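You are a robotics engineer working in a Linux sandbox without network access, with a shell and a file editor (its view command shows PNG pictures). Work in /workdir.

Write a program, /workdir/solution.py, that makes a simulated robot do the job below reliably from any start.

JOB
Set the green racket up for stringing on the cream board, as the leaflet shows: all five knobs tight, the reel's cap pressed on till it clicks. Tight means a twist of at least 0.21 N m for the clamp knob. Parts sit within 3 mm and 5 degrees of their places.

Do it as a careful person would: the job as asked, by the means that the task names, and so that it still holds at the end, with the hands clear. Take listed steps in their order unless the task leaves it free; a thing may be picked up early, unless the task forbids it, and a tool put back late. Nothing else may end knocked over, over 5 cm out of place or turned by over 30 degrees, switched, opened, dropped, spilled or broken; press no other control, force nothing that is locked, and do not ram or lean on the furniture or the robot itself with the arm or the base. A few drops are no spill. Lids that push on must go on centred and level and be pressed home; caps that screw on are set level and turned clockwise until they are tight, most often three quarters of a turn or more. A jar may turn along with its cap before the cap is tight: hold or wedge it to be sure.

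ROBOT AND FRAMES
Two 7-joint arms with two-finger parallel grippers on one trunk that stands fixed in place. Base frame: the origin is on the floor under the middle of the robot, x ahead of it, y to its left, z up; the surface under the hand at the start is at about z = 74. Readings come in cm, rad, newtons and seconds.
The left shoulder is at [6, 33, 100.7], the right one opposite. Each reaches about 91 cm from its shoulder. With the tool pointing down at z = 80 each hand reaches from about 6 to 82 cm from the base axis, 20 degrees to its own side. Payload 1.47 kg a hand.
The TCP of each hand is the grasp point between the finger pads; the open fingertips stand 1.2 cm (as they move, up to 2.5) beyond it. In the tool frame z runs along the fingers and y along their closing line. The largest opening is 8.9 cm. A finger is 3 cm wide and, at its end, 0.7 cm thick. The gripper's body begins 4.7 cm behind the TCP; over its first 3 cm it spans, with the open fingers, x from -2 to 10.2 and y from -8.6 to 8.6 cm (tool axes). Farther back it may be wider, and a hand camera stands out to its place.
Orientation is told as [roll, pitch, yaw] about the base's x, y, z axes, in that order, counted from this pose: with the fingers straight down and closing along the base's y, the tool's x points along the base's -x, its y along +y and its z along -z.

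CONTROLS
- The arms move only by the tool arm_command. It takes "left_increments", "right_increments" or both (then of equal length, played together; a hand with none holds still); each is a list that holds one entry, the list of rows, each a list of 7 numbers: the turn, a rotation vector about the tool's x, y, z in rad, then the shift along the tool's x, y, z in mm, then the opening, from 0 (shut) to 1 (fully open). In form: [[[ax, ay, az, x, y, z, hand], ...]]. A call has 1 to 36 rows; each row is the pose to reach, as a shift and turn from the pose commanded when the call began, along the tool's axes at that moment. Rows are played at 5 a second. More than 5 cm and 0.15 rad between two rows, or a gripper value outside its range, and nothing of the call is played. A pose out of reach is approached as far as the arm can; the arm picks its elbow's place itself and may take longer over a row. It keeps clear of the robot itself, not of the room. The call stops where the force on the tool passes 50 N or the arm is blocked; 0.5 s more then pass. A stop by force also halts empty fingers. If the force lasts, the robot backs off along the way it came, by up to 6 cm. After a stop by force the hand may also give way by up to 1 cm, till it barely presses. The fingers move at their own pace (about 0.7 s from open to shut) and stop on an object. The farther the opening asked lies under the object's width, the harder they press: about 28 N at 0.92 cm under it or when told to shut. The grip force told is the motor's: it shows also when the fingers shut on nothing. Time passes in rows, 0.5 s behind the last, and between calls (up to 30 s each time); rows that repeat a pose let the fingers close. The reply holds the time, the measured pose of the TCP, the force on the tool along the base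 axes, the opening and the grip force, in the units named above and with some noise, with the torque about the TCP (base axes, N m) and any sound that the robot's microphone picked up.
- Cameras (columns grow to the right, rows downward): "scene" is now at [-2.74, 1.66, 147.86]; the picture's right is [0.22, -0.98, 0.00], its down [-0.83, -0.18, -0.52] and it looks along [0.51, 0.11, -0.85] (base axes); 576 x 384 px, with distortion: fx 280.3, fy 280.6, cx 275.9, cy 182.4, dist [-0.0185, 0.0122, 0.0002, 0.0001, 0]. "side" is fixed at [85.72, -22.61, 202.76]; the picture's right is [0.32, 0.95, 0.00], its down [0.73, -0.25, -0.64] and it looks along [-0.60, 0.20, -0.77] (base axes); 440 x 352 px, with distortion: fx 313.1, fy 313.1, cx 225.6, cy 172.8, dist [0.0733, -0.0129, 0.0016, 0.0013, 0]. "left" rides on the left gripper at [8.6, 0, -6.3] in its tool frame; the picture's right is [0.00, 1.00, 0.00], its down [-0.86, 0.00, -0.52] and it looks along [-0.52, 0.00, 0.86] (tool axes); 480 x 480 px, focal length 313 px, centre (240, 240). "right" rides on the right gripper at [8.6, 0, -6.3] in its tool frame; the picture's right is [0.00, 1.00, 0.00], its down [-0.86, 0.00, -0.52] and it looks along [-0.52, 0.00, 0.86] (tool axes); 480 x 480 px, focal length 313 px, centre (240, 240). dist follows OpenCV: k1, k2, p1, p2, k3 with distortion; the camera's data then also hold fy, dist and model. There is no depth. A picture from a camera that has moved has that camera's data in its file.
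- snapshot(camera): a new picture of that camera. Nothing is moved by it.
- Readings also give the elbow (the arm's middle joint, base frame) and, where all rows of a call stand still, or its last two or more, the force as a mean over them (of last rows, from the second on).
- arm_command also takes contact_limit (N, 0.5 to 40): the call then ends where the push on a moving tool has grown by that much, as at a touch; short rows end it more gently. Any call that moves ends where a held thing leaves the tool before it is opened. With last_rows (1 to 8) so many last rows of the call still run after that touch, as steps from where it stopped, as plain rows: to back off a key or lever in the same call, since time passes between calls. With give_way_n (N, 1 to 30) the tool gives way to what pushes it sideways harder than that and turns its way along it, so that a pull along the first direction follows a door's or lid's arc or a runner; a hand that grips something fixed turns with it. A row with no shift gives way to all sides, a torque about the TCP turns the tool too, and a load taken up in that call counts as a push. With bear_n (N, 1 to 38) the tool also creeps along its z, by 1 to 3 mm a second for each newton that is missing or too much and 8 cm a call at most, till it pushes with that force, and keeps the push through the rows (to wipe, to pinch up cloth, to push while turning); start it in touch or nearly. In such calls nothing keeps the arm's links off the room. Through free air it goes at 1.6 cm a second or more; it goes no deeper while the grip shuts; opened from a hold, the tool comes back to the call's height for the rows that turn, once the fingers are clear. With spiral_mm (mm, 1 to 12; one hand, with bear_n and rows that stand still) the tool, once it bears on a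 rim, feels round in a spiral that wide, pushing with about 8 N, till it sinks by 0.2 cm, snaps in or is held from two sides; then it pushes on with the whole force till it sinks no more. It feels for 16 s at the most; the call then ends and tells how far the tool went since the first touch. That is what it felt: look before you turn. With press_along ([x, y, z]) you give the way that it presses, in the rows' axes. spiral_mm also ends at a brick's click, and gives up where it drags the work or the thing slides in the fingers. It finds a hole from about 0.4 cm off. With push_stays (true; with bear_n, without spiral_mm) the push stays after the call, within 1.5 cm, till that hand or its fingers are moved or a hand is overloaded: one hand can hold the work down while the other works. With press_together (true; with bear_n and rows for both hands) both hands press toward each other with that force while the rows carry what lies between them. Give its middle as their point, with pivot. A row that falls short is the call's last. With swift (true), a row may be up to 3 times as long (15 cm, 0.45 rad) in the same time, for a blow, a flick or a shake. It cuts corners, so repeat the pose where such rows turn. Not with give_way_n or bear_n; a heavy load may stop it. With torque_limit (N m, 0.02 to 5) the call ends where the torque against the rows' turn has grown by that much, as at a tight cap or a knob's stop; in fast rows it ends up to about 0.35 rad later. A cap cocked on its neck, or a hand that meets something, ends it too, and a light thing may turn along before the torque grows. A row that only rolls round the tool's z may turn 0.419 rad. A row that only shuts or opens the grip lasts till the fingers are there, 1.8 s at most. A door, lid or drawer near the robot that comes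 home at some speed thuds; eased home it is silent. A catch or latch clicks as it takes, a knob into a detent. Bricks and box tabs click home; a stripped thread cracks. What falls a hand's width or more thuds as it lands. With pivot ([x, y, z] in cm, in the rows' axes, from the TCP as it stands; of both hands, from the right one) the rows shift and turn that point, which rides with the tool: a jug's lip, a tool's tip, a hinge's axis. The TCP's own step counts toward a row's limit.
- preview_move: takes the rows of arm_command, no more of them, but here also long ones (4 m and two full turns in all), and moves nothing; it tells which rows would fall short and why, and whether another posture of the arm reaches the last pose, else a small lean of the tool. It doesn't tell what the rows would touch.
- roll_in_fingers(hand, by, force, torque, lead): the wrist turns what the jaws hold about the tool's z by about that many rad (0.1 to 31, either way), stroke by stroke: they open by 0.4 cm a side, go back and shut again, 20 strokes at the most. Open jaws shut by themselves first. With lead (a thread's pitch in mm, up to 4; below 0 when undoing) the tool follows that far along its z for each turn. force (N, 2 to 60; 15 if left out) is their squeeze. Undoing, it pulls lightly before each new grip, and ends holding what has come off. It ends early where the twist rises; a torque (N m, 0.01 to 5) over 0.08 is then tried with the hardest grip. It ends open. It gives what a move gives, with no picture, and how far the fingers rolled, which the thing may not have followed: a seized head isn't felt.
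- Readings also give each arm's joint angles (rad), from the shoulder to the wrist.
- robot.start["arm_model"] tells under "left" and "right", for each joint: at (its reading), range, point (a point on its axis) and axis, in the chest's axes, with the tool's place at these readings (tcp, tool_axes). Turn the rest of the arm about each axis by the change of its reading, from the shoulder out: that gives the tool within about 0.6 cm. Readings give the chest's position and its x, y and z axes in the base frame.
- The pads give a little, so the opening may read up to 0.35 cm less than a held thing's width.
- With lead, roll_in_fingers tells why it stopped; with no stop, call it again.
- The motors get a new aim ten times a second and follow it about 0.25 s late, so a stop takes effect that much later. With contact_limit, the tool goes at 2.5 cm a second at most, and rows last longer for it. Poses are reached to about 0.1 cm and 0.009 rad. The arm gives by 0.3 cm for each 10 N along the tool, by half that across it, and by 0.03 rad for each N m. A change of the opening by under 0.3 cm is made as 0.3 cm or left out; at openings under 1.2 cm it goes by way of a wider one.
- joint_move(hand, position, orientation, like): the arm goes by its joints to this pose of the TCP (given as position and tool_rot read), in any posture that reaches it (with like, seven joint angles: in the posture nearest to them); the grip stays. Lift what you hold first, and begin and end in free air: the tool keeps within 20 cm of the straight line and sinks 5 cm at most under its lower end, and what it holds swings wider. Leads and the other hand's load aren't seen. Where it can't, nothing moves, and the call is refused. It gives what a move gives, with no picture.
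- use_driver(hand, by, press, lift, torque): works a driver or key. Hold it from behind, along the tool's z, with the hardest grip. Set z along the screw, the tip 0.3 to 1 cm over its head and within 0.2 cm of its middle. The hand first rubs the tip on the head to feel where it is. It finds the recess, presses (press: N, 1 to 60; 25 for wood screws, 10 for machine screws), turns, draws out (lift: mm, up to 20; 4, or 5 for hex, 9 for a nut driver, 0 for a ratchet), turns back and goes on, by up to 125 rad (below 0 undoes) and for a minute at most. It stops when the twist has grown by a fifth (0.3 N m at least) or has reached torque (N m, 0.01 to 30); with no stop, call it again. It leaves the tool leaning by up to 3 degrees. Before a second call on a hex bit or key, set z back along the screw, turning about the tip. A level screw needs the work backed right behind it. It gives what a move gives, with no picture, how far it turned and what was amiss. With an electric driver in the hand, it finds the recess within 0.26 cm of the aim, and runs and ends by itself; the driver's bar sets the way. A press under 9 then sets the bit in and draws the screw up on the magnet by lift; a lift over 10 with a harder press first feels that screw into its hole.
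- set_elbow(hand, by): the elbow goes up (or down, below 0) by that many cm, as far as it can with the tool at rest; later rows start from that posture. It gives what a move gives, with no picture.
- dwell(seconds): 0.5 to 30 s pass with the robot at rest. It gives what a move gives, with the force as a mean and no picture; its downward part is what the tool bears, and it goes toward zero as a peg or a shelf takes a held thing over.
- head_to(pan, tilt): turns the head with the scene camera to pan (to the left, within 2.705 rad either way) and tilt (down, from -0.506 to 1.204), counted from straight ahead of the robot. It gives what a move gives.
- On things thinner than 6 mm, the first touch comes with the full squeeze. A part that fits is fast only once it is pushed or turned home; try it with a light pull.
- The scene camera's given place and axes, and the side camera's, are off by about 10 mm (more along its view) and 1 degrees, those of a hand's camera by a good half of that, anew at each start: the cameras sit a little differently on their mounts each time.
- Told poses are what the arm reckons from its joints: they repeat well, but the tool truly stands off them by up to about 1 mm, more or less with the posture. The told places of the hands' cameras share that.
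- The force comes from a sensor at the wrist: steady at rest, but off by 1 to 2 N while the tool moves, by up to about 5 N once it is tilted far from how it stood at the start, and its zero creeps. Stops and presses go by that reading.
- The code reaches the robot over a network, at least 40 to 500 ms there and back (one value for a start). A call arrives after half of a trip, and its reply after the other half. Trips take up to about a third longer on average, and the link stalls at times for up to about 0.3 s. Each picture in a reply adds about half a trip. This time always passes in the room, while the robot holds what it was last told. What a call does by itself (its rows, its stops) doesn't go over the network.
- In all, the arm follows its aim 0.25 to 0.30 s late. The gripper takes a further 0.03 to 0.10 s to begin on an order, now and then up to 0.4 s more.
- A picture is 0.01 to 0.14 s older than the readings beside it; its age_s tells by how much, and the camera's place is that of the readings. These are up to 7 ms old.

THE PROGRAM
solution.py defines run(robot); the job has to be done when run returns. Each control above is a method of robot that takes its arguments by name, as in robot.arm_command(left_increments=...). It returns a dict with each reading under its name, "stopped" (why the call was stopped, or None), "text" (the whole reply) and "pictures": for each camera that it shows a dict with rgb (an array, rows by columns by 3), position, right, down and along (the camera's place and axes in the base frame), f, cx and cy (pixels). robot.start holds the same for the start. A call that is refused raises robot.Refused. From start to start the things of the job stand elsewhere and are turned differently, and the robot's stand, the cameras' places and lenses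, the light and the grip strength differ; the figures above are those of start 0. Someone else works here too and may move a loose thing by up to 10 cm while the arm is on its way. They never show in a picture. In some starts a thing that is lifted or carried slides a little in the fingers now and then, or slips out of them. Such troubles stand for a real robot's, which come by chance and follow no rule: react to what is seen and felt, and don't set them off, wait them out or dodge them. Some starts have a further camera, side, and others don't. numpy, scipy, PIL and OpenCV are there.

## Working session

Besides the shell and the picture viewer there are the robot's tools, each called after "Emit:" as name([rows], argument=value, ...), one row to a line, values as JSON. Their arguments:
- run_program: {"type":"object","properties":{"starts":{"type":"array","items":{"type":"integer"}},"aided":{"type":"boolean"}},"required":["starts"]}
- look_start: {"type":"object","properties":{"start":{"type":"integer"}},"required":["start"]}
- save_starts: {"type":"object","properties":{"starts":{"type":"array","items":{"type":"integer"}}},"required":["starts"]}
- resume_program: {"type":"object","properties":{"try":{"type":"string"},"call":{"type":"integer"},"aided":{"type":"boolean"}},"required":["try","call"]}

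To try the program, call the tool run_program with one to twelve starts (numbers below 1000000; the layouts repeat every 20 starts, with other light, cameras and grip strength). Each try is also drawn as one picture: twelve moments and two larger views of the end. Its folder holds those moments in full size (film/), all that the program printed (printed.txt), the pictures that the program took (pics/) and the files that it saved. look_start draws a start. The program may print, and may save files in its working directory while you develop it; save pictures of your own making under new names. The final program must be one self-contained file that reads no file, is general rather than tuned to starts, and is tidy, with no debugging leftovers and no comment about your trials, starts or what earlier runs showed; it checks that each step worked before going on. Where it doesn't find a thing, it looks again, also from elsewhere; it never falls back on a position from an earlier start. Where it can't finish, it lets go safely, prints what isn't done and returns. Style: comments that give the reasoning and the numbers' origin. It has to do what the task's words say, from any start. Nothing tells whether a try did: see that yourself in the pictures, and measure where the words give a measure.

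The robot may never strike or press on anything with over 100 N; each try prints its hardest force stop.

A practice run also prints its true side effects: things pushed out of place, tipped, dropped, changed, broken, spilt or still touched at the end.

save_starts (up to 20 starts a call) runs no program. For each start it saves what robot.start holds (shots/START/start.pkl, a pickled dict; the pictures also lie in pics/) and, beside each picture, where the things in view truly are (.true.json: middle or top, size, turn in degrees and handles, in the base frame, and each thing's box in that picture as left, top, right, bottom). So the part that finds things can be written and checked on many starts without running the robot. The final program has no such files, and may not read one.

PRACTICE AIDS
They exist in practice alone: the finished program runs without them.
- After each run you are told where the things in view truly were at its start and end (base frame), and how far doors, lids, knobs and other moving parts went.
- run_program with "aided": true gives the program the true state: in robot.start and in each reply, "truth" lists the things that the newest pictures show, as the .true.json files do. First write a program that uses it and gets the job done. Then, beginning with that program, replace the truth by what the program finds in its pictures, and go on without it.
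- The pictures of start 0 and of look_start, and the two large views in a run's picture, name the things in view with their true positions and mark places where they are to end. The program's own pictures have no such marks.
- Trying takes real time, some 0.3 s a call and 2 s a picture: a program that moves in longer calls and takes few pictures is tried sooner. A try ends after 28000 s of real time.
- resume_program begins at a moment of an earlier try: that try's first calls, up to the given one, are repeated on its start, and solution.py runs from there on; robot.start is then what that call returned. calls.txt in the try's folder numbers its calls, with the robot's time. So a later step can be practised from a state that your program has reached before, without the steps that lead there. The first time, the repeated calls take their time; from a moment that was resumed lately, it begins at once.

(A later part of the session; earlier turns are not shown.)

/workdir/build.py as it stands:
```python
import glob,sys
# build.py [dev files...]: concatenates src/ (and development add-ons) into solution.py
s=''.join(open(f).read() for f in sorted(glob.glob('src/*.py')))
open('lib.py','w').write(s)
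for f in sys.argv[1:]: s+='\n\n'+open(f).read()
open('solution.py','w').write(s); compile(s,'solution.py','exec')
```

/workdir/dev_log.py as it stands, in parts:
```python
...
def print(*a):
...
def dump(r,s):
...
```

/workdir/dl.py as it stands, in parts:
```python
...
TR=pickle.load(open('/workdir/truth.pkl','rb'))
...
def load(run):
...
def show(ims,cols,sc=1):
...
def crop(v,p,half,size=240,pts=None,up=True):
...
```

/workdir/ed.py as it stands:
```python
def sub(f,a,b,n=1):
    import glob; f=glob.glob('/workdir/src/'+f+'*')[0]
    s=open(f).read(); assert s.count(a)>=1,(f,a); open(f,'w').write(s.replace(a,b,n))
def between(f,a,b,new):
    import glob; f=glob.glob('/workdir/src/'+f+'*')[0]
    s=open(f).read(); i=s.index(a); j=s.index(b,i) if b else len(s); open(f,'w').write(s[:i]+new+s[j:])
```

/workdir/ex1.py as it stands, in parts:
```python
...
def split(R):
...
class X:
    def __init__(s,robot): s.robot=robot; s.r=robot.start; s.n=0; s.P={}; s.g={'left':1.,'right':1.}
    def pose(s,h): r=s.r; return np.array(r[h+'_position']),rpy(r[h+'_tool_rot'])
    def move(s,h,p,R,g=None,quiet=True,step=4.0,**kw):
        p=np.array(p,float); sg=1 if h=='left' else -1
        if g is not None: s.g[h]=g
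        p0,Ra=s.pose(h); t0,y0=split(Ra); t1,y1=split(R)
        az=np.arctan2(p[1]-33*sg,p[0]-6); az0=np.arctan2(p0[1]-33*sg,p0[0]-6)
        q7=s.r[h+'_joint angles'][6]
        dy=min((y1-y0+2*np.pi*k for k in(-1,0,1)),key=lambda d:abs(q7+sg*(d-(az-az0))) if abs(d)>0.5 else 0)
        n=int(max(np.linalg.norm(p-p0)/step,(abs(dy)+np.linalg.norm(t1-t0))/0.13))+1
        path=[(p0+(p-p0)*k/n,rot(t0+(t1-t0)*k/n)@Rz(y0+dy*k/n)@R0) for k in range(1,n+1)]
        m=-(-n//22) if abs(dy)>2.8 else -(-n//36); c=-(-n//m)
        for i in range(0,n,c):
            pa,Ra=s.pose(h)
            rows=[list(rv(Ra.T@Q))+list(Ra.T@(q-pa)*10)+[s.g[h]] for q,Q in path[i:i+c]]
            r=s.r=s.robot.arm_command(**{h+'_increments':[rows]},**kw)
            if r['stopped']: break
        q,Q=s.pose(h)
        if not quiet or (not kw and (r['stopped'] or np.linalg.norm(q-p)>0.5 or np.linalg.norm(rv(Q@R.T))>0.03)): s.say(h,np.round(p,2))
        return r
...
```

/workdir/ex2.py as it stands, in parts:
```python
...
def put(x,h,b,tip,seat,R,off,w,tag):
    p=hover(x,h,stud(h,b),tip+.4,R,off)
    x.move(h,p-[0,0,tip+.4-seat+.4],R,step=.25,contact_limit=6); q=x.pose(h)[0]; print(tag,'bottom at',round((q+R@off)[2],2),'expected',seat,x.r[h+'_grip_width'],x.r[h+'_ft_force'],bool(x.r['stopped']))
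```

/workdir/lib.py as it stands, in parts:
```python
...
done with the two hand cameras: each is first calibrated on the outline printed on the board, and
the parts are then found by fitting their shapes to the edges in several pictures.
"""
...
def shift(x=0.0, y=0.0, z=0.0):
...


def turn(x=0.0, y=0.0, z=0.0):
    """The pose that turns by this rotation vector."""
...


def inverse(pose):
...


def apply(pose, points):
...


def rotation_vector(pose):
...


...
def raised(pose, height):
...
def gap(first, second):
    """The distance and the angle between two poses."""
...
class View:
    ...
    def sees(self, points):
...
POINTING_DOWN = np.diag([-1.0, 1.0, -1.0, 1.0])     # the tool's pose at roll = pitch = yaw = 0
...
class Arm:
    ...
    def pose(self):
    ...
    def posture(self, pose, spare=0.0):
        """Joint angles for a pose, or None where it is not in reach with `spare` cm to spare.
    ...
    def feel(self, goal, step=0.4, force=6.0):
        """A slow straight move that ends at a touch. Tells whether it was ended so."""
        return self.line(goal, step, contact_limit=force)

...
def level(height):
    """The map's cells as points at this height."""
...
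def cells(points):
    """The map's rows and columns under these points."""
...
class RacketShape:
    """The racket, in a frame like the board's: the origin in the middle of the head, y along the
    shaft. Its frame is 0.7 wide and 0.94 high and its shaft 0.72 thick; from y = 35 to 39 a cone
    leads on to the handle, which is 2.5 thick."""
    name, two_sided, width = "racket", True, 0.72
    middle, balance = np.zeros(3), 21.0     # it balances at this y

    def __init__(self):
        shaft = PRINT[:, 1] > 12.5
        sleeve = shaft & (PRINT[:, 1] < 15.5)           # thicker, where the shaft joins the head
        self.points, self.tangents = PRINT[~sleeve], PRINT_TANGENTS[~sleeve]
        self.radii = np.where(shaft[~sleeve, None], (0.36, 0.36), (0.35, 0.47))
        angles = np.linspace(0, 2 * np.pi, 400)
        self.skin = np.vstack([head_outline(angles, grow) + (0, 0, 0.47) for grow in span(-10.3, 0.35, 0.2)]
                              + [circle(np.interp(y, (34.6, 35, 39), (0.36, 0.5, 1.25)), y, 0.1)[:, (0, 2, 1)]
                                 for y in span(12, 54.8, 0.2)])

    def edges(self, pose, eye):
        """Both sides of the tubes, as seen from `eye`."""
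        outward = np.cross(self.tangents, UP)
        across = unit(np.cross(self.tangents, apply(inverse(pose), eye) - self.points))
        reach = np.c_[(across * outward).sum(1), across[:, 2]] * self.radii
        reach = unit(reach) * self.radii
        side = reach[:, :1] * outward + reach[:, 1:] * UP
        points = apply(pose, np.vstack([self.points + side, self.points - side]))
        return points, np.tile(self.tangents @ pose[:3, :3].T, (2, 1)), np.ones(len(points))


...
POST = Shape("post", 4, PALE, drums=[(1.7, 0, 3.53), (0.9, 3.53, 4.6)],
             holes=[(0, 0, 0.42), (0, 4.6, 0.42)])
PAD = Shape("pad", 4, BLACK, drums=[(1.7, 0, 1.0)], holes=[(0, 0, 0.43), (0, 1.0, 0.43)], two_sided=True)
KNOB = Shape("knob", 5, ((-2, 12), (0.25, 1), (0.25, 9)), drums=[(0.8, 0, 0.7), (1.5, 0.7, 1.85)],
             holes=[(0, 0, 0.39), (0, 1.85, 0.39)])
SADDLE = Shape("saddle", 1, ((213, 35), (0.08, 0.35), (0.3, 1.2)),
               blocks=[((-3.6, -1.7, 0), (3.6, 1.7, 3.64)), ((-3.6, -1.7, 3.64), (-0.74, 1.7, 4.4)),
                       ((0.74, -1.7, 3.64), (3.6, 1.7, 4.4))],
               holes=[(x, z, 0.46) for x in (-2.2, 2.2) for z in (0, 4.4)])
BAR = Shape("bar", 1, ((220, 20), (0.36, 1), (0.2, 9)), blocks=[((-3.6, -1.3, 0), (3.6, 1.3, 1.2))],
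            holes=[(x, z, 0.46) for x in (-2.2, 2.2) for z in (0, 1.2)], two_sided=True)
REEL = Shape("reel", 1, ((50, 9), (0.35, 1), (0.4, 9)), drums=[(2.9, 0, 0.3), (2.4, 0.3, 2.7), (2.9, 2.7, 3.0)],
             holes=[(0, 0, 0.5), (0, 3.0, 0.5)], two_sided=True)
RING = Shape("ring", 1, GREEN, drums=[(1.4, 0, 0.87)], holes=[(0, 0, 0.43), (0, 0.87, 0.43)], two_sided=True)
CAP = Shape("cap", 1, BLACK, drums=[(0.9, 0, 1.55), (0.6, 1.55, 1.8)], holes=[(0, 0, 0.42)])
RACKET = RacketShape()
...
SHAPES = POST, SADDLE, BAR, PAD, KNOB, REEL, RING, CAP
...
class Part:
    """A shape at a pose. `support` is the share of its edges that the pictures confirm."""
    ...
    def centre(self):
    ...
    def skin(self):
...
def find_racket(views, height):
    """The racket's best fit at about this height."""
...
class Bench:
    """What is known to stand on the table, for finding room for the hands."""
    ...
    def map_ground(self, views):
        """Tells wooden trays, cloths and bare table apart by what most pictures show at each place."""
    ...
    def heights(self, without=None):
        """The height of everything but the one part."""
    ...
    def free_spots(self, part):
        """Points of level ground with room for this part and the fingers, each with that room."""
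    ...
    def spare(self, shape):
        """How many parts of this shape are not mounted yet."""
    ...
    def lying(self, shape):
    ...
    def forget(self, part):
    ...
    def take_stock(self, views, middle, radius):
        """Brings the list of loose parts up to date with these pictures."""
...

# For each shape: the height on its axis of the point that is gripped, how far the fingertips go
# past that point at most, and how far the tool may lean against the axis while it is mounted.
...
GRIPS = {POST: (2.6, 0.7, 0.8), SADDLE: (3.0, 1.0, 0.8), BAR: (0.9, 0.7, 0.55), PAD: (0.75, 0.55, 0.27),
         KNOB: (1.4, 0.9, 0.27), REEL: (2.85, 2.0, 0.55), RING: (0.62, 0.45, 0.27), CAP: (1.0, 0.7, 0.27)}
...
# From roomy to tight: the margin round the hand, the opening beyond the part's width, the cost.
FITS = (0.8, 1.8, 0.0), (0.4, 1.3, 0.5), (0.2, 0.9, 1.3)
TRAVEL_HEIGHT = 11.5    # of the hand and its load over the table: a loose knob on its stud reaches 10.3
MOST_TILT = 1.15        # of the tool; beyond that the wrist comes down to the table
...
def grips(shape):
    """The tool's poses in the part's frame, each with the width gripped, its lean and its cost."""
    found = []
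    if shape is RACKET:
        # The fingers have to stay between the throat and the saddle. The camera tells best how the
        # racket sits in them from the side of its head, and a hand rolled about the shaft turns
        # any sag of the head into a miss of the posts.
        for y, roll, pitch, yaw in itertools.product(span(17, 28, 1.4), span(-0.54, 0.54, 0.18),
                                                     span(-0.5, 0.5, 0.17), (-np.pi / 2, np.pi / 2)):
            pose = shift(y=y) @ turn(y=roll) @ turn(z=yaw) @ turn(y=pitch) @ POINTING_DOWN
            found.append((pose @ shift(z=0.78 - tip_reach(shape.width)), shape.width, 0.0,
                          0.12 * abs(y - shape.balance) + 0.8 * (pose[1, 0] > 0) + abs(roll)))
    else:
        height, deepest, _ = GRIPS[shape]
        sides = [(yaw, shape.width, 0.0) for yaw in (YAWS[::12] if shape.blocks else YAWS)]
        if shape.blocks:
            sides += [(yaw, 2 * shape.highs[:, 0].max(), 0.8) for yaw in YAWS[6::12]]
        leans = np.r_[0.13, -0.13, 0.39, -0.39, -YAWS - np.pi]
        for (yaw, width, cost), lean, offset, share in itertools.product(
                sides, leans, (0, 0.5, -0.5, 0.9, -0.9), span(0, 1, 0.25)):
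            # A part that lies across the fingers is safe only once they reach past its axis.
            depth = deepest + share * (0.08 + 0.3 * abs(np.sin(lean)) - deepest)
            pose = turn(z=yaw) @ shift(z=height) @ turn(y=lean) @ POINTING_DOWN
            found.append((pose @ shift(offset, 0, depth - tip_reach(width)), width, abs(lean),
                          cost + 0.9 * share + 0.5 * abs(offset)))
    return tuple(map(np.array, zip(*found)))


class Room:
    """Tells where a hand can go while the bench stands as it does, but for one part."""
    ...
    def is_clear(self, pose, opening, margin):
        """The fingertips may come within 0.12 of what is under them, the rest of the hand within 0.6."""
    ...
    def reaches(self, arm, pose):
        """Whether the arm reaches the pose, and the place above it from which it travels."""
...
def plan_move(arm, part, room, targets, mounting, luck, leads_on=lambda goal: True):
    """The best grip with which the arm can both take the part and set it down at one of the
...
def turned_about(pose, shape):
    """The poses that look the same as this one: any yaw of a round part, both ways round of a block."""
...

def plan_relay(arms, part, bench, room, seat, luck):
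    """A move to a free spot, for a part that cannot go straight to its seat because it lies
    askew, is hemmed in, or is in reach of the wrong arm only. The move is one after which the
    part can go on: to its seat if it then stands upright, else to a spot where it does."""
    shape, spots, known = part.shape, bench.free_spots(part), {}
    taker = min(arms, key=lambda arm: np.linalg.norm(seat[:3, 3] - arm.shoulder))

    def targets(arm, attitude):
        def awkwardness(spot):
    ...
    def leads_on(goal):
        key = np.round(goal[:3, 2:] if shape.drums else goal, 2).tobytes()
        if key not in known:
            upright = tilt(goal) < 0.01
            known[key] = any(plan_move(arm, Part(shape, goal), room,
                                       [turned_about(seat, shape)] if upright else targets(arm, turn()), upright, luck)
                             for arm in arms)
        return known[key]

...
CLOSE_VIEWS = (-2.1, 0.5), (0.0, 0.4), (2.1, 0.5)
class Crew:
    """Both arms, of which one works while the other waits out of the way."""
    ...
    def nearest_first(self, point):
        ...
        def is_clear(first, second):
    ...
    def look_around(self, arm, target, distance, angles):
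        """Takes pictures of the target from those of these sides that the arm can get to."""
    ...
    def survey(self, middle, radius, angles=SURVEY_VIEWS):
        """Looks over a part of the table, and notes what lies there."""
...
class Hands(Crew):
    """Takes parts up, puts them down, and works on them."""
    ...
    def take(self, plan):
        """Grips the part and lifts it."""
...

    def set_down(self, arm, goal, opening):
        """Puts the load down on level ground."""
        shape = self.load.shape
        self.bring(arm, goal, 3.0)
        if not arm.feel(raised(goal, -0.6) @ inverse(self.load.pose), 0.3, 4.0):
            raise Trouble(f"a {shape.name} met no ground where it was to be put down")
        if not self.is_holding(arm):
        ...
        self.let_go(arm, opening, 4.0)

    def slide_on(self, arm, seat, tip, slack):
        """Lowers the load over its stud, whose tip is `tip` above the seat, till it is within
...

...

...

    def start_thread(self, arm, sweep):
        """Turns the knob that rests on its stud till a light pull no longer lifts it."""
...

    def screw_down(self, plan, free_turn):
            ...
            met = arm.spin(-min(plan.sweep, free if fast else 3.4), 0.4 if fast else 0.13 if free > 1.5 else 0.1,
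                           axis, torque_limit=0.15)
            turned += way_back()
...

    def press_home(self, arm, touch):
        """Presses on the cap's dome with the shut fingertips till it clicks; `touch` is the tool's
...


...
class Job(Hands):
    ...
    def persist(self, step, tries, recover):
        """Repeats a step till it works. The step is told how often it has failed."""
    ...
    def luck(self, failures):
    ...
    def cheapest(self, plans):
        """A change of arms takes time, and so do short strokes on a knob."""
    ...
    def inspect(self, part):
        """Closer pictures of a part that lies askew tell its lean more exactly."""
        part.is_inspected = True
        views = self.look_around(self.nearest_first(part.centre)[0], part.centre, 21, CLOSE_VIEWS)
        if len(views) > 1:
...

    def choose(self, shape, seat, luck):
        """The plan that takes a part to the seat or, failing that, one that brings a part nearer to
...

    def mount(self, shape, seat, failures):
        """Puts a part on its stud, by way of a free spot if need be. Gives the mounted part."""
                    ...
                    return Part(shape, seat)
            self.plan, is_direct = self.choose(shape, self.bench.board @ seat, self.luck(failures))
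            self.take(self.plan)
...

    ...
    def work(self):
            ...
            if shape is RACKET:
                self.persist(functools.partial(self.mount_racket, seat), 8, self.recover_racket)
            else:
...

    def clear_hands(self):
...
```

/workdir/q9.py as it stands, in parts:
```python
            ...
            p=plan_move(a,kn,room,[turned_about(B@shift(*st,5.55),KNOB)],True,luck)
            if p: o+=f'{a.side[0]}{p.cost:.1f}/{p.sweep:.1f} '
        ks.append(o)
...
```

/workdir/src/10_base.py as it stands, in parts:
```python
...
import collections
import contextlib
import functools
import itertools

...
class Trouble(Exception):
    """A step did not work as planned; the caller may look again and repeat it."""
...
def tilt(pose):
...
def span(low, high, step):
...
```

```bash
cd /workdir; cat q3.py | head -40; python3 - <<'E'
from dl import *
for s in range(20): print(s,[(t[0].split()[-1],int(t[3])) for t in TR[s] if t[3]>0.5], len(TR[s]))
E
```

```text
from dl import *
import sys
S={'brake ring':RING,'clamp knob':KNOB,'clamp pad':PAD,'frame post':POST,'shaft bar':BAR,'shaft saddle':SADDLE,'string reel':REEL}
def truth(D):
    out=[]
    for t in D['truth']:
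        if t['name'] in S and not any(np.linalg.norm(np.subtract(t['centre'],c['centre']))<1 for c in out): out.append(t)
    return out
if __name__=='__main__':
  for s in map(int,sys.argv[1:]):
    D=load(f'013_start{s}'); T=truth(D)
    for h,c in (('left',(6,50,-1)),('right',(-1,-34,-1))):
        B=D['board'][h]; mid=apply(B,c); fl=B[2,3]-2.1; V=[v for n,v in D['V'].items() if n.startswith(h[0]+'s')]
        for sh in SHAPES:
            t0=time.process_time()
            seeds=(edge_seeds(sh,V,mid,24,fl,True)[:5]+edge_seeds(sh,V,mid,24,fl,False)[:3] if h=='right' else []) if sh is POST else colour_seeds(sh,V,mid,24,fl)[:sh.count+2]
            t1=time.process_time(); out=[]
            for sd in seeds:
                p=search(sh,sd,V,fl); cs=stands_out(p,V)
                if p.support*cs<.2: continue
                m=min(T,key=lambda t:np.linalg.norm(t['centre']-p.centre)); e=p.centre-m['centre']
                out.append(f"{p.support:.2f}/{cs:.2f} t{np.degrees(tilt(p.pose)):.0f} "+(f"{m['name'][-4:]}{m['tilt']:.0f} {np.linalg.norm(e):.2f}" if np.linalg.norm(e)<1.5 else f"? {p.centre.round(0)}"))
            if out: print(s,h[0],sh.name,f'{t1-t0:.1f} {time.process_time()-t1:.1f}',' | '.join(out))
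0 [('post', 90)] 16
1 [('pad', 27)] 16
2 [('pad', 26)] 16
3 [('pad', 29), ('reel', 10)] 16
4 [] 16
5 [('knob', 44), ('pad', 25), ('post', 23), ('saddle', 13)] 16
6 [('knob', 48)] 16
7 [] 16
8 [] 16
9 [('knob', 90), ('reel', 12)] 16
10 [] 16
11 [('post', 23)] 16
12 [] 16
13 [] 16
14 [('post', 24), ('saddle', 11), ('reel', 15)] 16
15 [('pad', 26), ('post', 90)] 16
16 [('pad', 30), ('post', 90)] 16
17 [] 16
18 [] 16
19 [('pad', 21), ('pad', 28)] 16
```

```bash
cd /workdir; export OMP_NUM_THREADS=1; mkdir -p benches; cat > q13.py <<'E'
from q3 import *
for s in map(int,sys.argv[1:]):
    D=load(f'013_start{s}'); B=D['board']['right']; b=Bench(B,[np.array([6,33,100.]),np.array([6,-33,100.])])
    for h,c in (('left',(6,50,-1)),('right',(-1,-34,-1))):
        Vs=[v for n,v in D['V'].items() if n.startswith(h[0]+'s')]; b.map_ground(Vs); b.take_stock(Vs,apply(B,c),24)
    b.racket=find_racket([v for n,v in D['V'].items() if n.startswith(('rs','rb'))],B[2,3]+1); b.rest=b.racket.pose
    pickle.dump(dict(board=B,rest=b.rest,racket=b.rest,loose=[(p.shape.name,p.pose,p.merit) for p in b.loose],maps=[np.packbits(m) for m in (b.trays,b.cloths,b.bare)],arms=[(D['board'][h],D['mount'][h]) for h in('left','right')]),open(f'benches/{s}.pkl','wb')); print(s,len(b.loose))
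E
(python3 q13.py 1 5 6 9 & python3 q13.py 14 15 16 19; wait)
cat > mock.py <<'E'
# kinematic mock: runs the whole job's planning on a saved bench
import lib,sys,pickle,time,types
from lib import *
np.set_printoptions(precision=1,suppress=True,linewidth=170)
class Refused(Exception): pass
class Robot:
    Refused=Refused
    def __init__(s,n):
        s.start=pickle.load(open(f'shots/{n}/start.pkl','rb')); s.r={k:v for k,v in s.start.items() if k not in('pictures',)}; s.r['stopped']=None; s.t=0; s.turned=0
    def put(s,arm,T,q=None,strict=False):
        if q is None:
            q=arm.posture(T,-0.5)
            if q is None: s.notes.append(f'unreachable row {T[:3,3]} {sys._getframe(3).f_code.co_name}'); q=arm.joints
        h=arm.side; s.r=dict(s.r); s.r[h+'_position']=T[:3,3]; s.r[h+'_tool_rot']=Rotation.from_matrix((T@POINTING_DOWN)[:3,:3]).as_euler('xyz'); s.r[h+'_joint angles']=q
    def arm_command(s,left_increments=None,right_increments=None,pivot=(0,0,0),**k):
        arm=s.job.arms[left_increments is None]; rows=(left_increments or right_increments)[0]; T0=arm.pose; j=s.job
        assert 1<=len(rows)<=36,len(rows)
        Ts=[T0]+[T0@shift(*pivot)@shift(*np.array(r[3:6])/10)@turn(*r[:3])@shift(*-np.array(pivot)) for r in rows]
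        for a,b in zip(Ts,Ts[1:]):
            d,an=gap(a,b); roll=np.allclose(rotation_vector(inverse(a)@b)[:2],0,atol=1e-6) and d<1e-6
            assert d<=5 and an<=(0.419 if roll else 0.15),(d,an)
        s.t+=len(rows)*.2+1; stopped=None; T=Ts[-1]; who=sys._getframe(4).f_code.co_name
        if 'contact_limit' in k:
            s.t+=gap(T0,T)[0]/2.5
            back={'slide_on':.5,'set_down':.6,'press_home':.6}.get(who)
            if back: T=raised(T,back); stopped='touch'
            if who=='start_thread': T=T0; stopped='touch'; s.turned=0
        if 'torque_limit' in k:
            s.turned+=abs(np.linalg.norm(rows[-1][:3]))
            if s.turned>34: stopped='torque'; s.tw=0
        for Ti in Ts[3:-1:3]: s.put(arm,Ti)
        s.put(arm,T); o=rows[-1][6]*8.9
        s.r[arm.side+'_grip_width']=o if o>0 or not j.plan else j.plan.width
        s.r['stopped']=stopped; s.r['heard']='snap' if k.get('bear_n',0)>15 else None
        return s.r
    def joint_move(s,hand,position,orientation,like):
        arm=s.job.arms[hand=='right']; T=shift(*position); T[:3,:3]=Rotation.from_euler('xyz',orientation).as_matrix()
        s.t+=1+abs(np.array(like)-arm.joints).max()*1.2; s.put(arm,T@POINTING_DOWN,np.array(like)); s.r['stopped']=None; return s.r
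    def dwell(s,seconds): s.t+=seconds+.3; return s.r
Arm.picture=lambda a:None
lib.refine=lambda sh,p,*a,**k:Part(sh,p); lib.polish=lambda p,v:p; lib.is_believable=lambda *a:False
Hands.check_load=lambda *a:None
def mis(self,seat):
    v=self.look_around(self.nearest_first(self.bench.board[:3,3])[0],apply(self.bench.board@seat,(0,5,0)),32,CLOSE_VIEWS); assert len(v)>1; return 0
Job.racket_misfit=mis
Crew.survey=lambda *a:[]
def tw(arm,axis): r=arm.link.robot; r.tw+=.08; return r.tw
Hands.twist=staticmethod(tw)
SH={s.name:s for s in SHAPES}
def setup(n,path=None):
    r=Robot(n%20); r.notes=[]; j=r.job=Job(r); D=pickle.load(open(path or f'benches/{n}.pkl','rb')); b=j.bench
    b.board,b.rest,b.racket=D['board'],D['rest'],Part(RACKET,D['racket']); b.loose=[Part(SH[a],p) for a,p,m in D['loose']]
    b.trays,b.cloths,b.bare=[np.unpackbits(m)[:b.trays.size].reshape(b.trays.shape)>0 for m in D['maps']]
    for a,(B,M) in zip(j.arms,D['arms']): a.board,a.mount=B,M
    j.get_bearings=lambda:None
    return r,j
_take,_screw,_det=Hands.take,Hands.screw_down,Crew.detour
def note(s,p,tag=''):
    T=p.part.pose@p.grip; U=p.goal@p.grip; direct=any(np.hypot(*(p.goal-s.bench.board@seat)[:2,3])<.3 for _,seat in s.to_do)
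    s.link.robot.notes.append(f"{tag or p.part.shape.name[:2]}{'' if direct else '>'}{p.arm.side[0].upper()}{p.cost:.1f}"+(f'/{p.sweep:.1f}' if tag else ''))
Hands.take=lambda s,p:(note(s,p),_take(s,p))[1]
Hands.screw_down=lambda s,p,f:(note(s,p,'S'),_screw(s,p,f))[1]
def det(s,*a):
    r=_det(s,*a)
    if r: s.link.robot.notes.append('~')
    return r
Crew.detour=det
if __name__=='__main__':
  for n in map(int,sys.argv[1:]):
    r,j=setup(n); t0=time.process_time()
    try: j.work(); j.plan=None
    except Trouble as t: r.notes.append(f'STOP {t}')
    j.clear_hands()
    print(n,f'{r.t:.0f}s cpu{time.process_time()-t0:.0f}',' '.join(dict.fromkeys(x for x in r.notes if len(x)>14)),'|',' '.join(x for x in r.notes if len(x)<=14),flush=True)
E
(timeout 500 python3 mock.py 1 5 6 9 & timeout 500 python3 mock.py 14 15 16 19; wait) 2>&1 | cut -c1-900
```

```text
1 18
5 18
6 18
9 18
14 18
15 18
16 18
19 18
Traceback (most recent call last):
  File "/workdir/mock.py", line 71, in <module>
    try: j.work(); j.plan=None
         ~~~~~~^^
  File "/workdir/lib.py", line 1924, in work
    part = self.persist(functools.partial(self.mount, shape, seat), 8, self.recover)
  File "/workdir/lib.py", line 1681, in persist
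    return step(failures)
  File "/workdir/lib.py", line 1775, in mount
    return self.fit_on(self.plan, seat)
           ~~~~~~~~~~~^^^^^^^^^^^^^^^^^
  File "/workdir/lib.py", line 1788, in fit_on
    self.slide_on(arm, seat, tip, 0.45 if shape is CAP else 0.3)
    ~~~~~~~~~~~~~^^^^^^^^^^^^^^^^^^^^^^^^^^^^^^^^^^^^^^^^^^^^^^^
  File "/workdir/lib.py", line 1552, in slide_on
    self.follow_board(arm)
    ~~~~~~~~~~~~~~~~~^^^^^
  File "/workdir/lib.py", line 1404, in follow_board
    guesses = [arm.board] + [spot_board(view, arm.board[2, 3]) for view in views[:2]]
                             ~~~~~~~~~~^^^^^^^^^^^^^^^^^^^^^^^
  File "/workdir/lib.py", line 508, in spot_board
    lines = sample(grown(view.print_lines > 0.035, 1).astype(np.float32), view.project(points))
                         ^^^^^^^^^^^^^^^^
AttributeError: 'NoneType' object has no attribute 'print_lines'
Traceback (most recent call last):
  File "/workdir/mock.py", line 71, in <module>
    try: j.work(); j.plan=None
         ~~~~~~^^
  File "/workdir/lib.py", line 1924, in work
    part = self.persist(functools.partial(self.mount, shape, seat), 8, self.recover)
  File "/workdir/lib.py", line 1681, in persist
    return step(failures)
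  File "/workdir/lib.py", line 1775, in mount
    return self.fit_on(self.plan, seat)
           ~~~~~~~~~~~^^^^^^^^^^^^^^^^^
  File "/workdir/lib.py", line 1788, in fit_on
    self.slide_on(arm, seat, tip, 0.45 if shape is CAP else 0.3)
    ~~~~~~~~~~~~~^^^^^^^^^^^^^^^^^^^^^^^^^^^^^^^^^^^^^^^^^^^^^^^
  File "/workdir/lib.py", line 1552, in slide_on
    self.follow_board(arm)
    ~~~~~~~~~~~~~~~~~^^^^^
  File "/workdir/lib.py", line 1404, in follow_board
    guesses = [arm.board] + [spot_board(view, arm.board[2, 3]) for view in views[:2]]
                             ~~~~~~~~~~^^^^^^^^^^^^^^^^^^^^^^^
  File "/workdir/lib.py", line 508, in spot_board
    lines = sample(grown(view.print_lines > 0.035, 1).astype(np.float32), view.project(points))
                         ^^^^^^^^^^^^^^^^
AttributeError: 'NoneType' object has no attribute 'print_lines'
```

```bash
cd /workdir; export OMP_NUM_THREADS=1; python3 - <<'E'
s=open('mock.py').read()
s=s.replace("who=sys._getframe(4).f_code.co_name","who=caller()").replace("{sys._getframe(3).f_code.co_name}","{caller()}")
s=s.replace("class Robot:","""def caller():
    f=sys._getframe(1)
    while not f.f_code.co_qualname.startswith(('Hands','Job','Crew')): f=f.f_back
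    return f.f_code.co_name
class Robot:""")
open('mock.py','w').write(s)
E
(timeout 550 python3 mock.py 1 5 6 9 & timeout 550 python3 mock.py 14 15 16 19; wait) 2>&1 | grep -v "^    \|^  File" | cut -c1-700
```

```text
Trying again, since no way was found to take a ring.
Trying again, since no way was found to take a ring.
Trying again, since no way was found to take a ring.
Trying again, since no way was found to take a ring.
Trying again, since no way was found to take a ring.
Trying again, since no way was found to take a ring.
Trying again, since no way was found to take a ring.
14 1270s cpu43 STOP no way was found to take a ring | poR1.9 poR0.9 poR0.7 poR1.9 saL4.1 raR1.2 baL1.9 paL0.0 paR0.3 paR0.0 paR0.2 knL0.8 SL0.5/5.5 knR0.3 SR0.5/2.9 knL1.7 SL0.0/5.5 knR0.0 SR0.0/5.5 knL1.9 SL0.5/5.5 reL0.7
Trying again, since no way was found to take a post.
Trying again, since no way was found to take a post.
Trying again, since no way was found to take a post.
Trying again, since no way was found to take a post.
Trying again, since no way was found to take a post.
Trying again, since no way was found to take a post.
Trying again, since no way was found to take a post.
15 129s cpu9 STOP no way was found to take a post | poL0.7 poR0.7 poR0.7
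Trying again, since no way was found to take a knob.
Trying again, since no way was found to take a knob.
Trying again, since no way was found to take a knob.
Trying again, since no way was found to take a knob.
Trying again, since no way was found to take a knob.
Trying again, since no way was found to take a knob.
Trying again, since no way was found to take a knob.
1 1119s cpu67 STOP no way was found to take a knob | poL2.4 poR1.2 poR0.7 poR0.7 saL3.9 raL1.8 ~ baL1.7 paL1.0 paR1.0 paR0.2 paR1.9 knL0.8 SL0.5/5.5 knR0.5 SR0.5/1.3 knR0.0 SR0.0/5.5 knR0.0 SR0.0/5.5
Trying again, since no way was found to take a cap.
Trying again, since no way was found to take a cap.
Trying again, since no way was found to take a cap.
Trying again, since no way was found to take a cap.
Trying again, since no way was found to take a cap.
Trying again, since no way was found to take a cap.
Trying again, since no way was found to take a cap.
16 1298s cpu56 STOP no way was found to take a cap | poL0.7 poL0.7 poL0.7 po>R3.7 poR0.7 ~ saL0.5 raL0.0 ~ baL0.2 paL0.2 paL0.2 paR0.2 paR2.0 knL0.0 SL0.0/5.5 knL0.0 SL0.5/5.5 knL0.0 SL0.0/5.5 knL0.3 SL0.5/5.5 knL2.0 SL0.0/5.5 reL0.2 riL0.2
5 1302s cpu43  | poR0.7 poR0.7 poR0.7 poR1.7 saL0.9 raR0.0 baL0.2 paL0.0 paL0.3 paR0.2 paR1.5 knR0.0 SR0.0/5.5 knR0.0 SR0.0/5.5 knR0.0 SR0.0/5.5 kn>R2.2 knR0.0 SR0.0/5.5 kn>L3.8 knL0.0 SL0.0/5.5 reL0.5 riL1.1 caL1.8
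Trying again, since no way was found to take a cap.
Trying again, since no way was found to take a cap.
Trying again, since no way was found to take a cap.
Trying again, since no way was found to take a cap.
Trying again, since no way was found to take a cap.
Trying again, since no way was found to take a cap.
Trying again, since no way was found to take a cap.
19 1529s cpu43 STOP no way was found to take a cap | poL2.4 poR1.7 poR0.7 poR0.7 saL4.6 ~ raR1.3 baL1.7 paL2.5 paR1.0 paL1.6 pa>R2.2 paR0.0 knL0.8 SL1.0/1.8 knR1.3 SR1.0/1.6 knL1.0 SL0.5/5.5 knR0.0 SR0.0/5.5 knL1.9 SL0.5/5.5 reL0.2 riL1.0
Trying again, since no way was found to take a cap.
Trying again, since no way was found to take a cap.
Trying again, since no way was found to take a cap.
Trying again, since no way was found to take a cap.
Trying again, since no way was found to take a cap.
Trying again, since no way was found to take a cap.
Trying again, since no way was found to take a cap.
6 1204s cpu47 STOP no way was found to take a cap | poL0.7 poL0.7 poL0.7 poL1.1 saL0.5 ~ raL0.0 baL0.2 paL0.2 paL0.2 paR0.2 paR0.2 knL0.0 SL0.0/5.5 knL0.0 SL0.0/5.5 knL0.0 SL0.5/5.5 knL0.0 SL0.0/5.5 kn>L3.8 ~ knL0.0 SL0.0/5.5 reL0.2 riL0.0
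9 1259s cpu34 unreachable row [ 55.1  32.8 100.7] approach | poL0.7 poL1.2 poL0.7 poL1.2 saL0.5 raL0.0 baL0.2 paL0.2 paL1.9 paL0.2 paR0.0 knL0.0 SL0.0/5.5 knL0.0 SL0.0/5.5 knL0.0 SL0.0/5.5 knL0.0 SL0.0/5.5 kn>R3.8 ~ knL0.5 SL0.5/5.5 reL0.7 riL0.0 caL0.5
```

```bash
cd /workdir; export OMP_NUM_THREADS=1; cat > q14.py <<'E'
from mock import *
import builtins
np.set_printoptions(precision=2)
def upto(n,name,k=0):
    r,j=setup(n); b=j.bench
    while True:
        sh,seat=j.to_do[0]
        if sh.name==name and b.spare(sh)==1: break
        del j.to_do[0]
        if sh is RACKET: b.racket=Part(RACKET,b.board@seat); continue
        b.forget(min(b.lying(sh),key=lambda p:tilt(p.pose))); b.mounted.append(Part(sh,seat))
    return j,sh,seat
if __name__=='__main__':
 for n,name in ((14,'ring'),(15,'post'),(1,'knob'),(16,'cap'),(19,'cap'),(6,'cap')):
    j,sh,seat=upto(n,name); b=j.bench; p=b.lying(sh)[0]; room=Room(b,p); poses,w,leans,c=grips(sh)
    print(n,name,p.centre,p.pose[:3,2],'seat',(b.board@seat)[:3,3],'low',round(p.skin[:,2].min()-b.floor,2),'ground',b.heights(p)[cells(p.centre)]-b.floor)
    for a in j.arms:
        idx=[i for i in range(len(w)) if -(p.pose@poses[i])[2,2]>np.cos(MOST_TILT)]
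        cl=[i for i in idx if all(room.is_clear(p.pose@poses[i],o,.2) for o in (w[i]+.9,w[i]))]
        ok=[i for i in cl if room.reaches(a,p.pose@poses[i])]
        S=b.board@seat; ids=[i for i in range(len(w)) if leans[i]<GRIPS[sh][2]]
        cs=[i for i in ids if all(room.is_clear(S@poses[i],o,.2) for o in (w[i]+.9,w[i]))]
        print('  ',a.side,'pick',len(idx),len(cl),len(ok),sorted(set(leans[ok].round(2).tolist())),'seat',len(ids),len(cs),sum(room.reaches(a,S@poses[i]) for i in cs),'spots',len(b.free_spots(p)))
E
python3 q14.py
```

```text
14 ring [78.27 30.01 74.35] [ 0.04 -0.14  0.99] seat [65.98 24.39 79.13] low -0.31 ground 2.1969448482650478e-07
   left pick 7450 211 0 [] seat 3000 1512 1386 spots 61
   right pick 7450 211 0 [] seat 3000 1512 0 spots 61
15 post [ 53.86 -29.54  75.56] [ 0.98 -0.22  0.01] seat [34.74 -0.14 76.15] low -0.2 ground 3.671510569347447e-06
   left pick 3450 0 0 [] seat 6600 3923 3024 spots 83
   right pick 3450 0 0 [] seat 6600 3923 2952 spots 83
1 knob [ 57.51 -19.04  75.75] [-0.  0.  1.] seat [61.69 34.3  81.72] low 0.8 ground 0.7999991021434028
   left pick 7800 4416 741 [0.13, 0.26, 0.39, 0.52, 0.79, 1.05] seat 3000 2920 2745 spots 70
   right pick 7800 4416 3528 [0.0, 0.13, 0.26, 0.39, 0.52, 0.79, 1.05] seat 3000 2920 0 spots 70
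16 cap [47.3  58.62 74.95] [0. 0. 1.] seat [53.97 33.22 80.12] low -0.07 ground 7.268769024654105
   left pick 7800 0 0 [] seat 3000 2674 2438 spots 55
   right pick 7800 0 0 [] seat 3000 2674 0 spots 55
19 cap [60.09 54.77 74.93] [ 0. -0.  1.] seat [69.31 24.85 80.03] low -0.01 ground 7.001501689267172
   left pick 7800 0 0 [] seat 3000 2698 2336 spots 76
   right pick 7800 0 0 [] seat 3000 2698 0 spots 76
6 cap [44.23 56.41 74.87] [ 0. -0.  1.] seat [49.43 34.13 80.01] low -0.04 ground -2.5272152726074637e-06
   left pick 7800 0 0 [] seat 3000 2682 2409 spots 74
   right pick 7800 0 0 [] seat 3000 2682 0 spots 74
```

```bash
cd /workdir; export OMP_NUM_THREADS=1; cat > q15.py <<'E'
from q14 import *
from dl import load,crop,show
ims=[]
for n,name,h in ((15,'post','r'),(14,'ring','l'),(6,'cap','l')):
    j,sh,seat=upto(n,name); b=j.bench; p=b.lying(sh)[0]; H=b.heights()
    im=cv2.applyColorMap((np.clip(np.sqrt((H-74).clip(0)/10),0,1)*255).astype(np.uint8),cv2.COLORMAP_JET)[...,::-1]
    i,k=cells(p.centre); ims.append(cv2.resize(im[i-60:i+60,k-60:k+60][::-1,::-1],(360,360),interpolation=cv2.INTER_NEAREST))
    D=load(f'013_start{n}'); Vs=[v for m,v in D['V'].items() if m.startswith(h+'s') and v.sees(p.centre)]
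    for v in Vs[:2]: ims.append(crop(v,p.centre,10,360))
    while len(ims)%3: ims.append(ims[0]*0)
show(ims,3)
E
python3 q15.py
```

```text
(no output)
```

View /workdir/v/a.png

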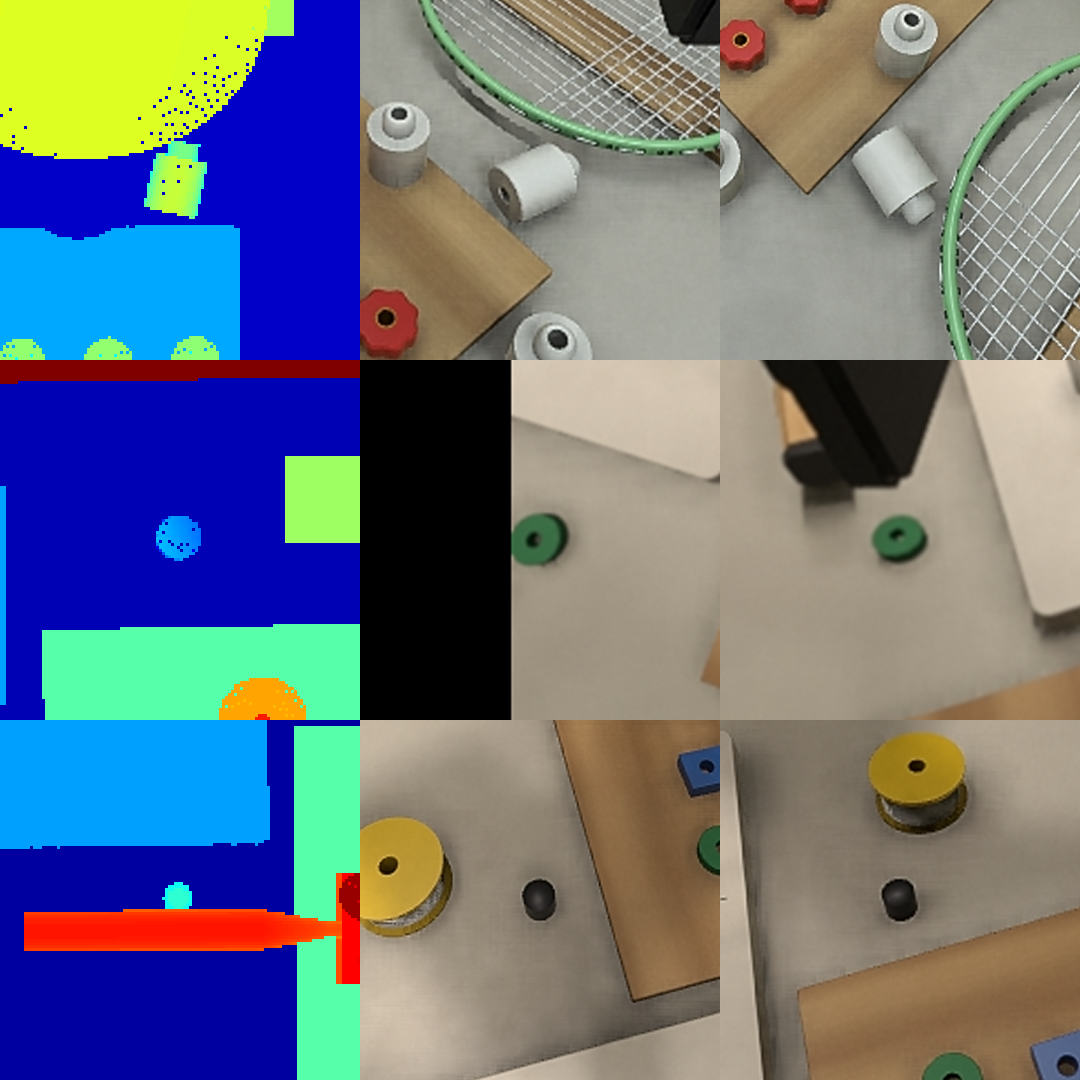

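```bash
cd /workdir; export OMP_NUM_THREADS=1; python3 - <<'E'
from ed import *
between('60','# For each shape: the height','YAWS = ','''# For each shape: the heights on its axis of the points that may be gripped, the best first; how far
# the fingertips go past such a point at most; and how far the tool may lean against the axis while
# the part is mounted. At the first height the stud misses the palm.
GRIPS = {POST: ((2.6, 1.4), 0.7, 0.8), SADDLE: ((3.0,), 1.0, 0.8), BAR: ((0.9,), 0.7, 0.55),
         PAD: ((0.75,), 0.55, 0.27), KNOB: ((1.4,), 0.9, 0.27), REEL: ((2.85,), 2.0, 0.55),
         RING: ((0.62,), 0.45, 0.4), CAP: ((1.0,), 0.7, 0.4)}
''')
sub('60','height, deepest, _ = GRIPS[shape]','heights, deepest, _ = GRIPS[shape]')
sub('60','''        for (yaw, width, cost), lean, offset, share in itertools.product(
                sides, leans,''','''        for height, (yaw, width, cost), lean, offset, share in itertools.product(
                heights, sides, leans,''')
sub('60','cost + 0.9 * share + 0.5 * abs(offset)))','cost + 0.9 * share + 0.5 * abs(offset) + 0.5 * (heights[0] - height)))')
sub('60','(0.2, 0.9, 1.3)\n','(0.2, 0.9, 1.3), (0.0, 0.7, 3.0)\n')
between('60','def plan_relay(','    taker = ','''def plan_relay(arms, part, room, bench, seat, luck):
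    """A move to a free spot, for a part that cannot go straight to its seat because it lies
    askew, is hemmed in, or is in reach of the wrong arm only. The move is made in `room`, and is
    one after which the part can go on, with things standing as on `bench`: to its seat if it then
    stands upright, else to a spot where it does."""
    shape, spots, later, known = part.shape, bench.free_spots(part), Room(bench, part), {}
''')
sub('60','any(plan_move(arm, Part(shape, goal), room,','any(plan_move(arm, Part(shape, goal), later,')
between('90','    def choose(','    def mount(','''    def direct_plan(self, part, bench, seat, luck):
        # A knob has to meet its thread squarely, and only the table sets it quite level.
        if part.shape is KNOB and tilt(part.pose) > 0.01:
            return None
        room, targets = Room(bench, part), [turned_about(bench.board @ seat, part.shape)]
        return self.cheapest(plan_move(arm, part, room, targets, True, luck) for arm in self.arms)

    def relay_plan(self, part, bench, luck):
        seat = next(seat for shape, seat in self.to_do if shape is part.shape)
        return plan_relay(self.arms, part, Room(self.bench, part), bench, bench.board @ seat, luck)

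    def choose(self, shape, seat, luck):
        """The plan that takes a part to the seat or, failing that, one that brings a part nearer to
        it or a neighbour out of its way. Tells whether it is the first kind."""
        shoulder = self.nearest_first(apply(self.bench.board, seat[:3, 3]))[0].shoulder
        parts = sorted(self.bench.lying(shape),
                       key=lambda part: (round(tilt(part.pose), 1), np.linalg.norm(part.centre - shoulder)))
        self.inspect(parts[0])
        neighbours = [other for other in self.bench.loose
                      if other.shape is not shape and np.linalg.norm(other.centre - parts[0].centre) < 7]
        plans = itertools.chain(((self.direct_plan(part, self.bench, seat, luck), True) for part in parts),
                                ((self.relay_plan(part, self.bench, luck), False) for part in parts + neighbours))
        for plan, is_direct in plans:
            if plan:
                return plan, is_direct
        self.survey(parts[0].centre, 14)
        raise Trouble(f"no way was found to take a {shape.name}")

    def make_way(self, racket_seat, failures):
        """Moves aside the parts that would be hard to get at under the racket's handle."""
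        later = copy.copy(self.bench)
        later.racket = Part(RACKET, self.bench.board @ racket_seat)
        for part in list(self.bench.loose):
            x, y, _ = apply(inverse(later.racket.pose), part.centre)
            if np.hypot(x, max(y - RACKET.length, 0)) > 9 or y < 0:
                continue
            later.loose = self.bench.loose
            seat = next(seat for shape, seat in self.to_do if shape is part.shape)
            plan = self.direct_plan(part, later, seat, self.luck(0))
            if plan is None or not plan.is_roomy:
                self.inspect(part)
                self.plan = self.relay_plan(part, later, self.luck(failures))
                if self.plan:
                    self.take(self.plan)
                    self.set_down(self.plan.arm, self.plan.goal, self.plan.opening)

''')
sub('90','''        part.is_inspected = True
        views''','''        if tilt(part.pose) < 0.01 or part.is_inspected:
            return
        part.is_inspected = True
        views''')
sub('90','self.choose(shape, self.bench.board @ seat, self.luck(failures))','self.choose(shape, seat, self.luck(failures))')
sub('90','''                self.persist(functools.partial(self.mount_racket''','''                self.persist(functools.partial(self.make_way, seat), 5, self.recover)
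                self.persist(functools.partial(self.mount_racket''')
sub('90','if plan is None or not plan.is_roomy:','if plan is None or plan.opening - plan.width < FITS[1][1] - 0.01:')
sub('10','import contextlib\n','import contextlib\nimport copy\n')
sub('40','''    middle, balance = np.zeros(3), 21.0     # it balances at this y''','''    middle, balance, length = np.zeros(3), 21.0, 54.8       # it balances and ends at these y''')
sub('40','span(12, 54.8, 0.2)','span(12, self.length, 0.2)')
E
python3 build.py dev_log.py; cat > q16.py <<'E'
from mock import *
r,j=setup(1); b=j.bench
while j.to_do[0][0] is not KNOB or b.spare(KNOB)>1:
    sh,seat=j.to_do.pop(0)
    if sh is RACKET: b.racket=Part(RACKET,b.board@seat); continue
    b.forget(max(b.lying(sh),key=lambda p:p.centre[1])); b.mounted.append(Part(sh,seat))
p=b.lying(KNOB)[0]; print(p.centre,b.board[:3,3]); seat=b.board@j.to_do[0][1]; room=Room(b,p); luck=lambda n:0
for pt,fr in b.free_spots(p):
    d=[np.hypot(*(pt-a.shoulder)[:2]) for a in j.arms]
    if max(d)<80:
        print(pt,round(float(fr),1),np.round(d),bool(plan_move(j.arms[1],p,room,[turned_about(shift(*pt),KNOB)],False,luck)),bool(plan_move(j.arms[0],Part(KNOB,shift(*pt)),room,[turned_about(seat,KNOB)],True,luck)))
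E
python3 q16.py
```

```text
[ 57.6 -36.4  75.7] [61.2  2.  76.1]
[50.  15.  76.1] 3.0 [48. 65.] True True
[50.  18.  76.1] 3.2 [46. 67.] True True
[50.  21.  76.1] 3.3 [46. 70.] True True
[50.  24.  76.1] 3.4 [45. 72.] True True
[50.  27.  76.1] 3.6 [44. 74.] True True
[50.  30.  76.1] 3.8 [44. 77.] True True
[50.  33.  76.1] 4.0 [44. 79.] True True
[53.  15.  76.1] 3.2 [50. 67.] True True
[53.  18.  76.1] 5.7 [49. 69.] True True
[53.  21.  76.1] 6.3 [49. 72.] True True
[53.  24.  76.1] 6.4 [48. 74.] True True
[53.  27.  76.1] 6.0 [47. 76.] True True
[53.  30.  76.1] 3.7 [47. 79.] True True
[56.  18.  76.1] 4.0 [52. 71.] True True
[56.  21.  76.1] 3.8 [51. 74.] True True
[56.  24.  76.1] 3.6 [51. 76.] True True
[56.  27.  76.1] 3.5 [50. 78.] True True
[65.  18.  76.1] 4.2 [61. 78.] True True
[65.  21.  76.1] 3.8 [60. 80.] True True
```

```bash
cd /workdir; export OMP_NUM_THREADS=1; sed -i 's/^Arm.picture=lambda a:None/lib.print=lambda *a:None\nArm.picture=lambda a:None/' mock.py; (timeout 550 python3 mock.py 1 5 6 9 & timeout 550 python3 mock.py 14 15 16 19; wait) 2>&1 | grep -v "^    \|^  File" | cut -c1-700
```

```text
1 1436s cpu43  | poL2.4 poR1.2 poR0.7 poR0.7 saL3.9 kn>L0.0 ri>L0.2 raL1.8 ~ baL1.7 paL1.0 paR1.0 paR0.2 paR1.9 knL0.0 SL0.5/5.5 knR0.5 SR0.5/1.3 knR0.0 SR0.0/5.5 knR0.0 SR0.0/5.5 knL1.9 SL0.5/5.5 reL0.2 riL0.0 caL2.3
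14 1270s cpu48 STOP no way was found to take a ring | poR1.9 poR0.9 poR0.7 poR1.9 saL4.1 raR1.2 baL1.9 paL0.0 paR0.3 paR0.0 paR0.2 knL0.8 SL0.5/5.5 knR0.3 SR0.5/2.9 knL1.7 SL0.0/5.5 knR0.0 SR0.0/5.5 knL1.9 SL0.5/5.5 reL0.7
15 129s cpu15 STOP no way was found to take a post | poL0.7 poR0.7 poR0.7
5 1334s cpu50  | poR0.7 poR0.7 poR0.7 poR1.7 saL0.9 ca>L0.0 raR0.0 baL0.2 paL0.0 paL0.3 paR0.2 paR1.5 knR0.0 SR0.0/5.5 knR0.0 SR0.0/5.5 knR0.0 SR0.0/5.5 kn>R2.2 knR0.0 SR0.0/5.5 kn>L3.8 knL0.0 SL0.0/5.5 reL0.5 riL1.1 caL0.9
16 1369s cpu48  | poL0.7 poL0.7 poL0.7 po>R3.7 poR0.7 ~ saL0.5 ca>L0.0 raL0.0 baL0.2 paL0.2 paL0.2 paR0.2 paR2.0 knL0.0 SL0.0/5.5 knL0.0 SL0.5/5.5 knL0.0 SL0.0/5.5 knL0.3 SL0.5/5.5 knL2.0 SL0.0/5.5 reL0.2 riL0.2 caL1.0
6 1288s cpu43  | poL0.7 poL0.7 poL0.7 poL1.1 saL0.5 ~ ca>L0.0 raL0.0 ~ baL0.2 paL0.2 paL0.2 paR0.2 paR0.2 knL0.0 SL0.0/5.5 knL0.0 SL0.0/5.5 knL0.0 SL0.5/5.5 knL0.0 SL0.0/5.5 kn>R5.0 knL0.0 SL0.0/5.5 reL0.2 riL0.0 caL1.3
19 1611s cpu37  | poL2.4 poR1.7 poR0.7 poR0.7 saL4.6 ~ ca>L0.0 raR1.3 baL1.7 paL2.5 paR1.0 paL1.6 pa>R2.2 paR0.0 knL0.8 SL1.0/1.8 knR1.3 SR1.0/1.6 knL1.0 SL0.5/5.5 knR0.0 SR0.0/5.5 knL1.9 SL0.5/5.5 reL0.2 riL1.0 caL0.5
9 1259s cpu40 unreachable row [ 55.1  32.8 100.7] approach | poL0.7 poL1.2 poL0.7 poL1.2 saL0.5 raL0.0 baL0.2 paL0.2 paL1.9 paL0.2 paR0.0 knL0.0 SL0.0/5.5 knL0.0 SL0.0/5.5 knL0.0 SL0.0/5.5 knL0.0 SL0.0/5.5 kn>R3.8 ~ knL0.5 SL0.5/5.5 reL0.7 riL0.0 caL0.5
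```

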